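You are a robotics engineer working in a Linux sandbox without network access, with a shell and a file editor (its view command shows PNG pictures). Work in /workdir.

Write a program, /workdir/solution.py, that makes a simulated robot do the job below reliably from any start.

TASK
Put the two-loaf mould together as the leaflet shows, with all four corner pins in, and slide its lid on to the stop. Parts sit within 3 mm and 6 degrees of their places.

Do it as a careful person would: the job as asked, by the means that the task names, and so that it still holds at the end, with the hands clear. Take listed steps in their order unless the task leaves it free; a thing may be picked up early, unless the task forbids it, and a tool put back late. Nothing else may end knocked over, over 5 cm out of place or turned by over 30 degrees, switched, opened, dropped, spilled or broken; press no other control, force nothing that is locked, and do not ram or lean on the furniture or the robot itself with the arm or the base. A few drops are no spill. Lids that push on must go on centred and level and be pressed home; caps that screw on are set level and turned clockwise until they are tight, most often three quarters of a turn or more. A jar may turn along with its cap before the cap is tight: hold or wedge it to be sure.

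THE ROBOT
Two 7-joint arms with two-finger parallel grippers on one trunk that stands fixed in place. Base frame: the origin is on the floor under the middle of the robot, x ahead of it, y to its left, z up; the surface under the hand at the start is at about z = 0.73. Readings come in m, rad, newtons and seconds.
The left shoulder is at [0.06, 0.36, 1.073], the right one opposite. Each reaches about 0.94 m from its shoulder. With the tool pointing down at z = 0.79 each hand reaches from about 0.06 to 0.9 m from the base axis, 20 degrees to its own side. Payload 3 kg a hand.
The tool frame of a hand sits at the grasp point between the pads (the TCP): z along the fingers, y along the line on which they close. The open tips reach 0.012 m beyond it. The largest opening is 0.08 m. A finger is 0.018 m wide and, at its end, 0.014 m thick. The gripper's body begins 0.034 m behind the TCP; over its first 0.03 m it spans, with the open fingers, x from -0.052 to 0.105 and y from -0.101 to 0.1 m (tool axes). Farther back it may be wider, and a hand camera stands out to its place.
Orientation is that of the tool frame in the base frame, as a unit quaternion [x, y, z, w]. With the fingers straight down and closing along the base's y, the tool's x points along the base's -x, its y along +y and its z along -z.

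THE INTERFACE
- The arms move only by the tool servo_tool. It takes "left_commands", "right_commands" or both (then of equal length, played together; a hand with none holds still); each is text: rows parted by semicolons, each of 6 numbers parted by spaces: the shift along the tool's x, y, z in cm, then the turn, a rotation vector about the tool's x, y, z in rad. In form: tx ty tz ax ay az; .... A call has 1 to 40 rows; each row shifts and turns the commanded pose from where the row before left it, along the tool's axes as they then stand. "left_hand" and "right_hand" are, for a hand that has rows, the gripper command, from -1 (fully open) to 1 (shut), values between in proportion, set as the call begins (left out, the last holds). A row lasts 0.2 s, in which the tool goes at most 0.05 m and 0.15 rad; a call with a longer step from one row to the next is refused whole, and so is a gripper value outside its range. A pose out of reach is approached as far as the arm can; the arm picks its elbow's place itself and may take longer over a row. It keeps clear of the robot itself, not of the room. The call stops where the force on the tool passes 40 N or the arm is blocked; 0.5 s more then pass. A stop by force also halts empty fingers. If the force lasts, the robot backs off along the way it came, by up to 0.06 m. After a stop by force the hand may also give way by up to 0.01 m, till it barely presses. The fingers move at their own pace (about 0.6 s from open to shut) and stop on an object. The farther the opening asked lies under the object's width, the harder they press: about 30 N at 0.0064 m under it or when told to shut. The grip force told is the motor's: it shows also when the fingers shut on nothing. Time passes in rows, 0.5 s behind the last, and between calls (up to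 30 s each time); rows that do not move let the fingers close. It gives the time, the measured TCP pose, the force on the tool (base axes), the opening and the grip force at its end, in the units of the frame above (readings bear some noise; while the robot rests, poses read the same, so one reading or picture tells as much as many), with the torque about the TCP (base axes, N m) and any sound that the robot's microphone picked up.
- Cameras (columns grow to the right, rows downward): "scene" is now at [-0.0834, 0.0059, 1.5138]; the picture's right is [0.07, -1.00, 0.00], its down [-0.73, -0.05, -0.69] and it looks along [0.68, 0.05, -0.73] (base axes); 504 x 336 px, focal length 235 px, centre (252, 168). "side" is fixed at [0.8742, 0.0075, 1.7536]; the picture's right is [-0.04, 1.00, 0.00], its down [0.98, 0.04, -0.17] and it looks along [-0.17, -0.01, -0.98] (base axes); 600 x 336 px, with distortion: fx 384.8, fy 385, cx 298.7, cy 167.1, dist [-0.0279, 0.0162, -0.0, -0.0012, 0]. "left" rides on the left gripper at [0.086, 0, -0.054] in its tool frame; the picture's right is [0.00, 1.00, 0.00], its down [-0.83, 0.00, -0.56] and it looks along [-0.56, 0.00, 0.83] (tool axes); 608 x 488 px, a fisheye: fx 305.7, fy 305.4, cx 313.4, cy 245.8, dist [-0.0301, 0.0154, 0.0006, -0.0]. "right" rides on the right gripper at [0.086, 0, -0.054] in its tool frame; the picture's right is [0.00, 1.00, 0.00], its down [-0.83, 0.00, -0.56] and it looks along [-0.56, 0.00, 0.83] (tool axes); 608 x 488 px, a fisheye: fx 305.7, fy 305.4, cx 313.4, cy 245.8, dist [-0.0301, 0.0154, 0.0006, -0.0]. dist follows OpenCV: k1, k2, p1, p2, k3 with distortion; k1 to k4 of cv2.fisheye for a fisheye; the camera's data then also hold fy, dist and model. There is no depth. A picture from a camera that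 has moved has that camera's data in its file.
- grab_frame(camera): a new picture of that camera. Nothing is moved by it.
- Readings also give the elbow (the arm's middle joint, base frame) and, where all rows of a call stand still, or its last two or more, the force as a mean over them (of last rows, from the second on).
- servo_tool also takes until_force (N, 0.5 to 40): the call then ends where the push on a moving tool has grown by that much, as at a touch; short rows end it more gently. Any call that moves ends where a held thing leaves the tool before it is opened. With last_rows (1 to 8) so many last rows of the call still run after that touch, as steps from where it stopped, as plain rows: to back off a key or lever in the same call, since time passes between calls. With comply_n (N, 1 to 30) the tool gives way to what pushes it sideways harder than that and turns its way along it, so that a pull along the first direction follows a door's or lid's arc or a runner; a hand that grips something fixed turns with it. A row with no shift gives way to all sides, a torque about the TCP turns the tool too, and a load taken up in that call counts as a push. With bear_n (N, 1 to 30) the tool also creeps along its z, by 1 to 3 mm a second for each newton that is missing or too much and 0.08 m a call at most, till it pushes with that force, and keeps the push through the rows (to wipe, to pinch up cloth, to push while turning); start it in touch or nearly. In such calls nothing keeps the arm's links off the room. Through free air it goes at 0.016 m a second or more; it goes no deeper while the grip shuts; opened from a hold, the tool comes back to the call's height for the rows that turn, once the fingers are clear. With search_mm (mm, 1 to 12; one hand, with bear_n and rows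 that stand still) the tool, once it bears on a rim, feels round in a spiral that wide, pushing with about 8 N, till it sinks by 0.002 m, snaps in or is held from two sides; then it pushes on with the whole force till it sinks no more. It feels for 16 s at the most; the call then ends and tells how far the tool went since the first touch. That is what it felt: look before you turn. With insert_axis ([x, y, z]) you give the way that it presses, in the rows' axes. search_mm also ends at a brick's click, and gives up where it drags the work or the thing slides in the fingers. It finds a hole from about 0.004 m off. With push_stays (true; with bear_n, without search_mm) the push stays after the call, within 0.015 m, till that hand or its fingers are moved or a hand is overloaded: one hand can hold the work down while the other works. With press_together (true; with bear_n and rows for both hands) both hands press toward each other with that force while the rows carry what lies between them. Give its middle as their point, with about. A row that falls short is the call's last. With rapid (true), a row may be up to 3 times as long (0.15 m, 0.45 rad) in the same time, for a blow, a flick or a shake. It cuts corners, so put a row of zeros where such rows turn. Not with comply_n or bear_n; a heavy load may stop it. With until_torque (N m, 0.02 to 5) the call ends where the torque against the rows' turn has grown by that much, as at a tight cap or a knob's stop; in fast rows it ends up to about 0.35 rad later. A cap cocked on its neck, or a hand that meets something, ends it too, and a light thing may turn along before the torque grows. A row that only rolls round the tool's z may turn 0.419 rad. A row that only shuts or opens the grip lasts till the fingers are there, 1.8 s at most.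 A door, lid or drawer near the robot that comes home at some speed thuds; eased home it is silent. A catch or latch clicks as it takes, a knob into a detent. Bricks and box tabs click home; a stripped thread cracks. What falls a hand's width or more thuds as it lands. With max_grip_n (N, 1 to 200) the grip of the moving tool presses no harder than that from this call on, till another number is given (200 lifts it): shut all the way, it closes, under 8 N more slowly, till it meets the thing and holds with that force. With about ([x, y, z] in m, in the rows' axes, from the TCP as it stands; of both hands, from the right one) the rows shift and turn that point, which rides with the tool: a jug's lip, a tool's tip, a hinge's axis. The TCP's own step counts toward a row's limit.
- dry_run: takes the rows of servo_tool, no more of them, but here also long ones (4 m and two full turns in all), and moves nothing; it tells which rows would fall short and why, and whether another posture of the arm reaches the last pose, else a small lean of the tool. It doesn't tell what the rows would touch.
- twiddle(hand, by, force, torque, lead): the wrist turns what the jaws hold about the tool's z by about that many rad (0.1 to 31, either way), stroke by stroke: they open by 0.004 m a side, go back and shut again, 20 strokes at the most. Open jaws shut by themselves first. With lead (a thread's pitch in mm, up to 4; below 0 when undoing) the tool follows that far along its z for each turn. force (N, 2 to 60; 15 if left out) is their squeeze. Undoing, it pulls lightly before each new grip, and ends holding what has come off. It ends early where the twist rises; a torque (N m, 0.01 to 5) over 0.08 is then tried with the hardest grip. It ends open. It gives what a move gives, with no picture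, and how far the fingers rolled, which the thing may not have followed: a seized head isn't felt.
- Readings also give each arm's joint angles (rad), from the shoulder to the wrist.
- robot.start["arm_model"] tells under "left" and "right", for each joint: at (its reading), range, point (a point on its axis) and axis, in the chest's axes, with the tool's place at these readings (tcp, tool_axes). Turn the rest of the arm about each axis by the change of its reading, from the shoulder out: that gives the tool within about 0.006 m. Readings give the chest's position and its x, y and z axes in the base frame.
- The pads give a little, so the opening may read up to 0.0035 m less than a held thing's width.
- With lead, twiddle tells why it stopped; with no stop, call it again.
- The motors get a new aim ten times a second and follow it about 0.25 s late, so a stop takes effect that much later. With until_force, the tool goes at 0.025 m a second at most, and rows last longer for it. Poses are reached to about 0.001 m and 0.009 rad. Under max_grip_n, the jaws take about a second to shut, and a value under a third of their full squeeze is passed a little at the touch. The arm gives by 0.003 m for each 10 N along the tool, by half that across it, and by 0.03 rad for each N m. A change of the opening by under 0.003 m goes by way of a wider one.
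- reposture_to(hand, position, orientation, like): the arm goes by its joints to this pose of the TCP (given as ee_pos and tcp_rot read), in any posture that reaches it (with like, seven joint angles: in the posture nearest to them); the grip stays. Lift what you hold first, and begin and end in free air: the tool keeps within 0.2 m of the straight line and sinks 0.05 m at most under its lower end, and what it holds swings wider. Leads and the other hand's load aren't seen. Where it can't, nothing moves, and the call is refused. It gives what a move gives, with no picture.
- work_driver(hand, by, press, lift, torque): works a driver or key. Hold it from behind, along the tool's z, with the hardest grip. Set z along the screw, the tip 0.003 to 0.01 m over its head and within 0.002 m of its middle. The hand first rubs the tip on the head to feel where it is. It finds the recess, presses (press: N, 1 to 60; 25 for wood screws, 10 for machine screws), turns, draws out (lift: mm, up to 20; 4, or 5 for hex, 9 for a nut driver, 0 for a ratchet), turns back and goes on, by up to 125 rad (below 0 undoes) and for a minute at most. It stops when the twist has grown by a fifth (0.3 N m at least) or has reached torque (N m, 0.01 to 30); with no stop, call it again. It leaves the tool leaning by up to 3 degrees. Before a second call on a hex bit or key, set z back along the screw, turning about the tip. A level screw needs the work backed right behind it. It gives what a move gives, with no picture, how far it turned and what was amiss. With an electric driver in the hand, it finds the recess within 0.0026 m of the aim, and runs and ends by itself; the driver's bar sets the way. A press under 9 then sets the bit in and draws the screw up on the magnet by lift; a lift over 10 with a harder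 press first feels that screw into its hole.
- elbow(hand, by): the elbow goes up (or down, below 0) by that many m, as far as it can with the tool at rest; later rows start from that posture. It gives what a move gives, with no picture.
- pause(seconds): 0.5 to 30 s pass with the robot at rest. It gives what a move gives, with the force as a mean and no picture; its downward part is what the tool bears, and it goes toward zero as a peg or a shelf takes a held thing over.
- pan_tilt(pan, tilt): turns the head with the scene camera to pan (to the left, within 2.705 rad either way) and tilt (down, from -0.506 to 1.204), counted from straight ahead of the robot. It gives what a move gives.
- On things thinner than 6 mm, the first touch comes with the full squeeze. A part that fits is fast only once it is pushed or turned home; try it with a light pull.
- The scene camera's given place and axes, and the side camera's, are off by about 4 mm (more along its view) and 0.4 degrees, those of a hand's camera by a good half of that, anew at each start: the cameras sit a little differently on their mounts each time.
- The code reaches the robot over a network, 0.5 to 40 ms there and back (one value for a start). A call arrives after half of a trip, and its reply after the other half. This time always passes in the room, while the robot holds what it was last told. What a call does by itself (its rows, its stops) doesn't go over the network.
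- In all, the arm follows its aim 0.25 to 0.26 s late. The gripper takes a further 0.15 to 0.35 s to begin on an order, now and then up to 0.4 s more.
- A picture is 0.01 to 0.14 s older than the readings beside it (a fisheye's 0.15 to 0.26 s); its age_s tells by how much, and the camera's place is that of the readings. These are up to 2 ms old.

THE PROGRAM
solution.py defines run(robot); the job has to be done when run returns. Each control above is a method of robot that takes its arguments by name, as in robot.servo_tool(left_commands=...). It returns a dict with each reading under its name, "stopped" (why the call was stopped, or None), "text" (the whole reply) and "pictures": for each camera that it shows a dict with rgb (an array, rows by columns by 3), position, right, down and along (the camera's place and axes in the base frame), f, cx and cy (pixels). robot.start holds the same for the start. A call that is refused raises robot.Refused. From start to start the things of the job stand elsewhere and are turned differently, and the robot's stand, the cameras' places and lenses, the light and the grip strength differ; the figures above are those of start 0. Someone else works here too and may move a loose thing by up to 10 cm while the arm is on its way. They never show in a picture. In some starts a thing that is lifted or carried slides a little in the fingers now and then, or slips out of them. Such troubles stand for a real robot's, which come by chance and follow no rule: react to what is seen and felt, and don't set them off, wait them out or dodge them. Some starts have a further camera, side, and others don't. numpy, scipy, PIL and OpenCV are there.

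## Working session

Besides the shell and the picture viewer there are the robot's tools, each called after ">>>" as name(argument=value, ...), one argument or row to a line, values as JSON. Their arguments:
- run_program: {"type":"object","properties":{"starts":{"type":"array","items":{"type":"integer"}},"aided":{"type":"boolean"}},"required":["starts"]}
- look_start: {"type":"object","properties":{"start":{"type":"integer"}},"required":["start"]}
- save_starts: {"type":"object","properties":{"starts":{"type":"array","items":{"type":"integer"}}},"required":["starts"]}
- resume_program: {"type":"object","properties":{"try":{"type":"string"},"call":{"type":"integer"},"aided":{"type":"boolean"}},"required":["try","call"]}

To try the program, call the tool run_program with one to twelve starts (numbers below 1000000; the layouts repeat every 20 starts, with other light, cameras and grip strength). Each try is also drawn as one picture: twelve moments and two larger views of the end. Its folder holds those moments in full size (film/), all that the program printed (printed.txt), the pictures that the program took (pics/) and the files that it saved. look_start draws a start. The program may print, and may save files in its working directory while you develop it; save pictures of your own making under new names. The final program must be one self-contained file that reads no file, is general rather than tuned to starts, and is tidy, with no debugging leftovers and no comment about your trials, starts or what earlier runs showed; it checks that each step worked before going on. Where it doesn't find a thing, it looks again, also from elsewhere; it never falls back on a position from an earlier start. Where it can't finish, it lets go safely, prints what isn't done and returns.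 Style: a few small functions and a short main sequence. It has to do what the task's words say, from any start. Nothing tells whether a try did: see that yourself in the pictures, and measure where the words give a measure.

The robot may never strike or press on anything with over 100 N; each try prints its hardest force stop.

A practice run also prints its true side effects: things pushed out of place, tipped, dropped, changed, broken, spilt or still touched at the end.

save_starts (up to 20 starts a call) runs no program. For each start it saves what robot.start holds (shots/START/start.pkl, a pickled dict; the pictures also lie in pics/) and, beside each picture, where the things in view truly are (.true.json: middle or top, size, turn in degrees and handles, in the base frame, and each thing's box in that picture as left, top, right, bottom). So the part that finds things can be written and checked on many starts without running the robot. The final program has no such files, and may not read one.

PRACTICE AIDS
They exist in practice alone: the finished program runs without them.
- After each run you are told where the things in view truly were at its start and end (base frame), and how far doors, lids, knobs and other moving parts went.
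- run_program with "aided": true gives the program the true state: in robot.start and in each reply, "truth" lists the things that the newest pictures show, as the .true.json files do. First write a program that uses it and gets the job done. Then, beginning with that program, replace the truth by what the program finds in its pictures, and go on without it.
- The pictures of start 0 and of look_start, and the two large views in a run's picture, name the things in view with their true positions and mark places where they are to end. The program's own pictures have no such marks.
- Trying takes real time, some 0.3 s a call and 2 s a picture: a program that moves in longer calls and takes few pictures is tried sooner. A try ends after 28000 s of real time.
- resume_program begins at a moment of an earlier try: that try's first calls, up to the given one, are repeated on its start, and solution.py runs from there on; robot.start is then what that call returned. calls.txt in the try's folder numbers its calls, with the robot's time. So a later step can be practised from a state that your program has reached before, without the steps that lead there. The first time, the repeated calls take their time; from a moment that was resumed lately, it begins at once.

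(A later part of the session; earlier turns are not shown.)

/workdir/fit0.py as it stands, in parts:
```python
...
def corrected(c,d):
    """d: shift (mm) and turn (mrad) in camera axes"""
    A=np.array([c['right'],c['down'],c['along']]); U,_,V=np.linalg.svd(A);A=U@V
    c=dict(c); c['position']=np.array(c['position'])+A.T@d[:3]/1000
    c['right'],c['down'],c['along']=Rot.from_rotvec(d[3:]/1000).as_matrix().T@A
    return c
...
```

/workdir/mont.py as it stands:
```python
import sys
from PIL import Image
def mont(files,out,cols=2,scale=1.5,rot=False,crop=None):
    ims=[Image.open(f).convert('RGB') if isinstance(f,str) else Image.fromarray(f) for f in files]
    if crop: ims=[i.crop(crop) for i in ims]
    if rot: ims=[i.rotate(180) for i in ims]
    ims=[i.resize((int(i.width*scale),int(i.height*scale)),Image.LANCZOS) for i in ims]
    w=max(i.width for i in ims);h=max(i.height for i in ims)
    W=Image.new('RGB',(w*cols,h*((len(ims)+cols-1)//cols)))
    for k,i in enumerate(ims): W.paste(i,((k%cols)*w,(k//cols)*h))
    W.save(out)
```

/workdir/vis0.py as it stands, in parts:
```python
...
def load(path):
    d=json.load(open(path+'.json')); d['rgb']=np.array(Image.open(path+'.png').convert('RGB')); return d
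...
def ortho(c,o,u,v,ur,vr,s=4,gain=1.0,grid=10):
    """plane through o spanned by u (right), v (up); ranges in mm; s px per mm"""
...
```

View /workdir/v/a.png

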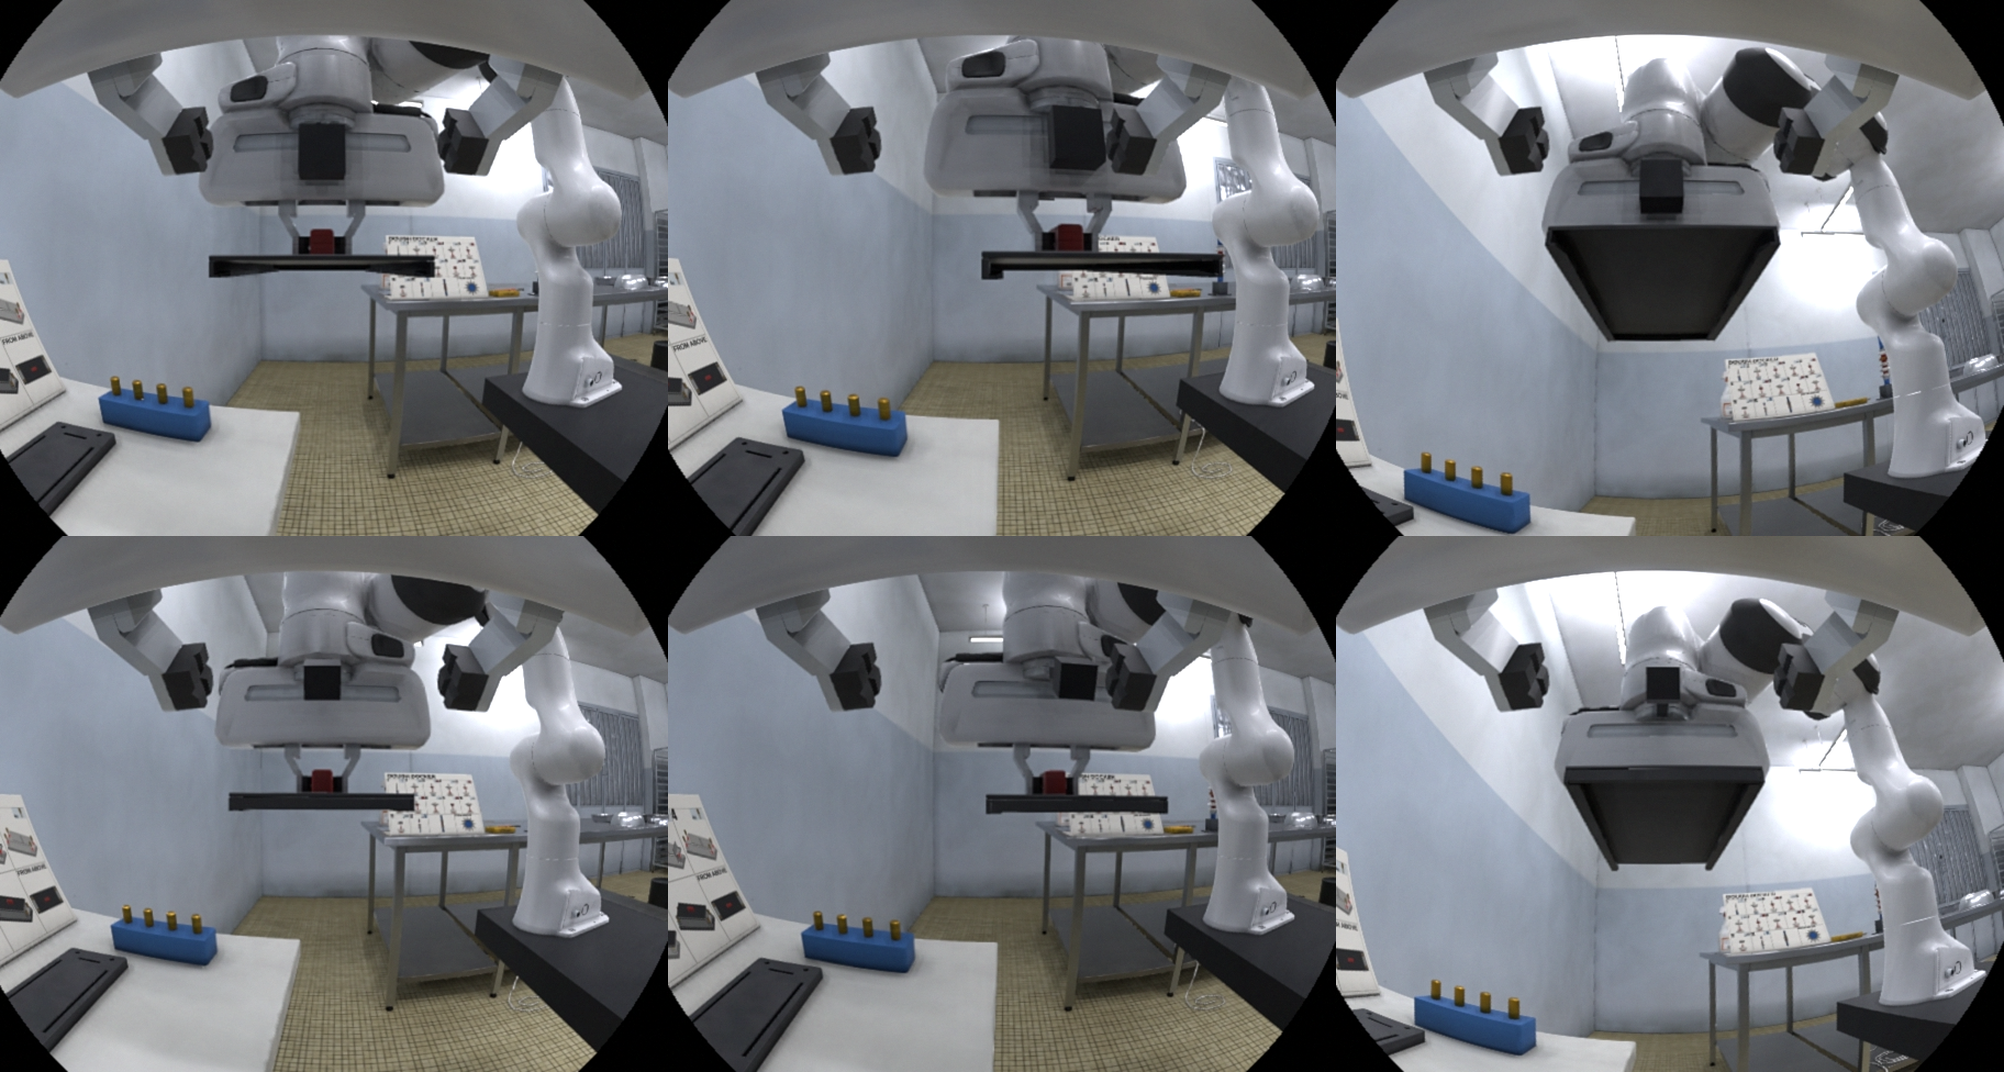

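```bash
cd /workdir; cat > t.py <<'E'
from fit0 import *
from mont import mont
S=pickle.load(open('runs/005_start0/shots.pkl','rb'));x=np.load('cal_s0.npy')
def cam(i): return corrected(S[i]['pic'],x[4:10] if S[i]['cam']=='right' else x[10:16])
def tool(i,h): r=S[i]['r'];return np.array(r[h+'_ee_pos']),Rot.from_quat(r[h+'_tcp_rot']).as_matrix()
def view(i,h,o,u,v,ur,vr,s,g,grid=10):
    p,R=tool(i,h);return ortho(cam(i),p+R@np.array(o)/1000,R@u,R@v,ur,vr,s,g,grid)
if __name__=='__main__':
  mont([view(4,'right',(-107.5,0,0),(0,1,0),(0,0,-1),(-65,65),(-32,16),13,3,5),view(5,'right',(-107.5,0,0),(0,1,0),(0,0,-1),(-65,65),(-32,16),13,3,5),view(8,'right',(107.5,0,0),(0,1,0),(0,0,-1),(-65,65),(-32,16),13,3,5)],'v/a.png',1,1)
  mont([view(21,'left',(-41,0,0),(0,1,0),(0,0,-1),(-35,35),(-75,22),7,1.6,5),view(21,'left',(41,0,0),(0,1,0),(0,0,-1),(-35,35),(-75,22),7,1.6,5),view(25,'left',(128,0,0),(0,1,0),(0,0,-1),(-35,35),(-75,22),7,1.6,5),view(26,'left',(-78,0,0),(0,1,0),(0,0,-1),(-35,35),(-75,22),7,1.6,5)],'v/b.png',4,1)
E
python3 t.py; cp t.py surv.py
```

```text
(no output)
```

View /workdir/v/a.png

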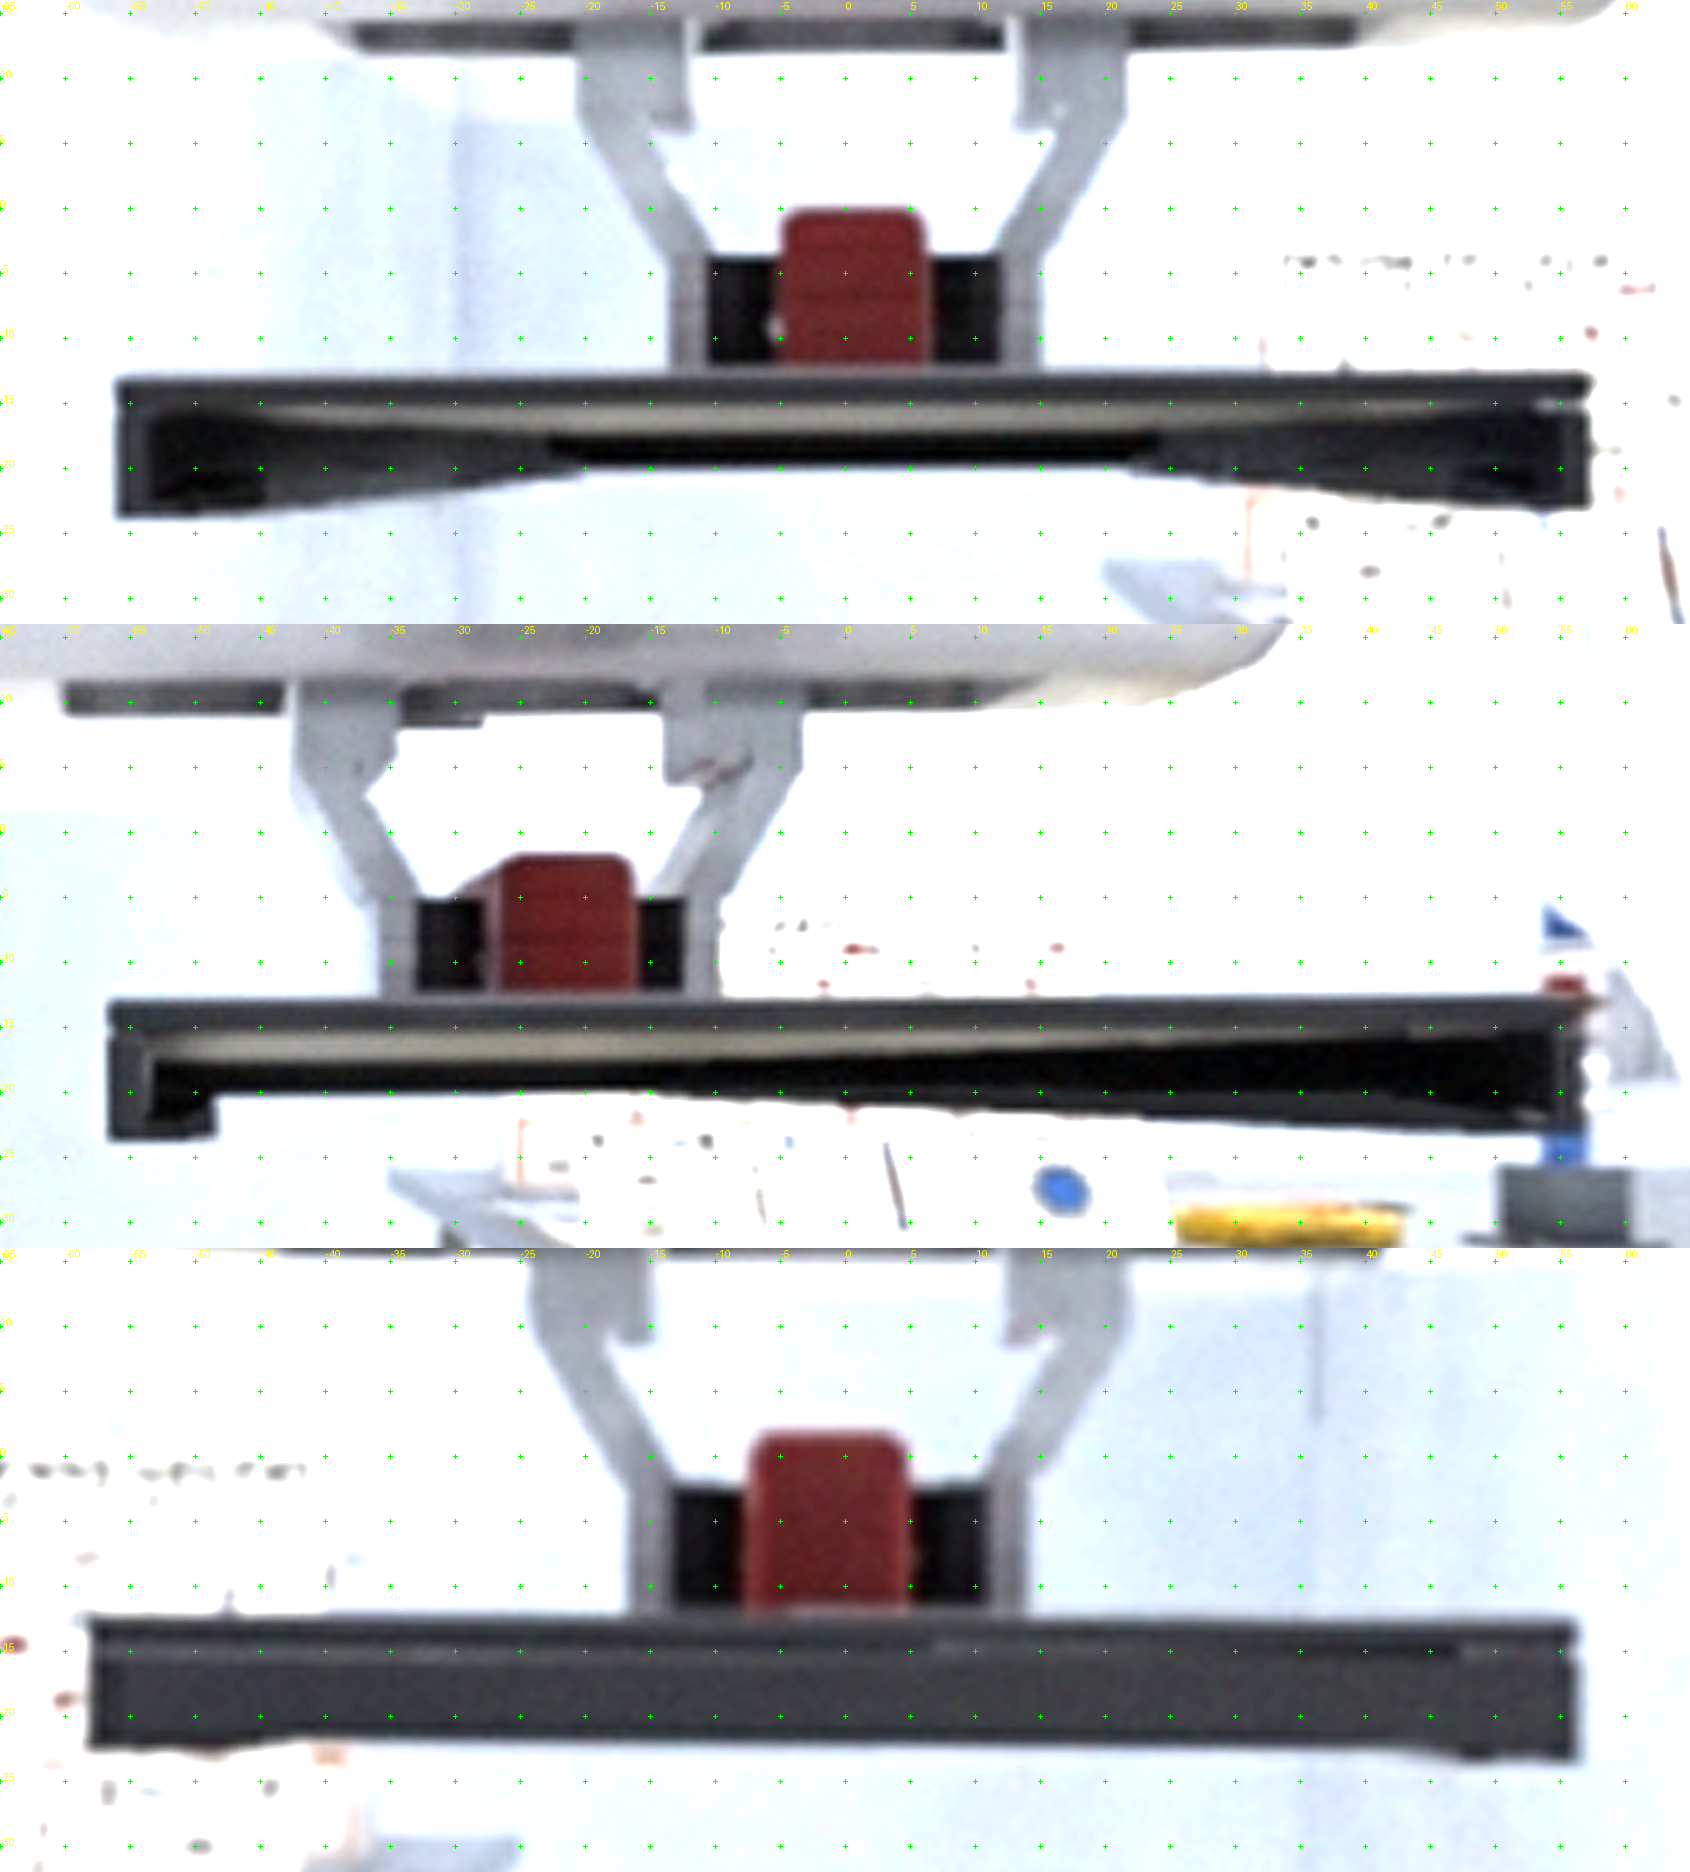

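View /workdir/v/b.png

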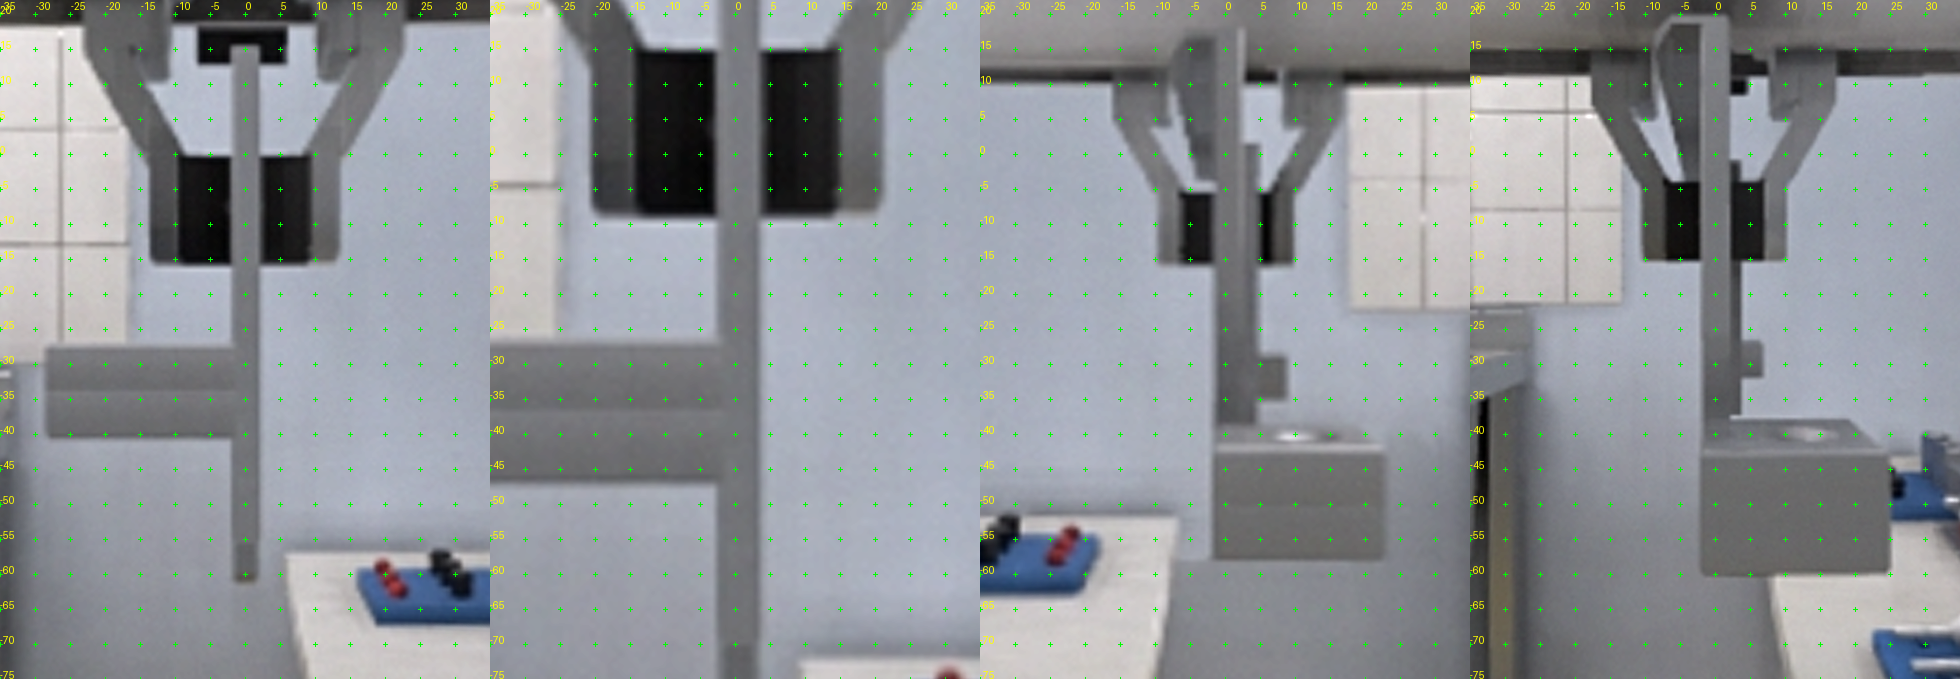

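```bash
cd /workdir; cat > t.py <<'E'
from surv import *
mont([view(24,'left',(0,-2,0),(-1,0,0),(0,0,-1),(-165,115),(-70,25),7,1.8,10),view(27,'left',(0,2,0),(-1,0,0),(0,0,-1),(-165,115),(-70,25),7,1.8,10)],'v/a.png',1,1)
mont([view(19,'left',(0,-2,0),(-1,0,0),(0,0,-1),(-48,48),(-70,22),7,1.8,10),view(20,'left',(0,-2,0),(-1,0,0),(0,0,-1),(-48,48),(-70,22),7,1.8,10),view(22,'left',(0,2,0),(-1,0,0),(0,0,-1),(-48,48),(-70,22),7,1.8,10)],'v/b.png',3,1)
E
python3 t.py
```

```text
(no output)
```

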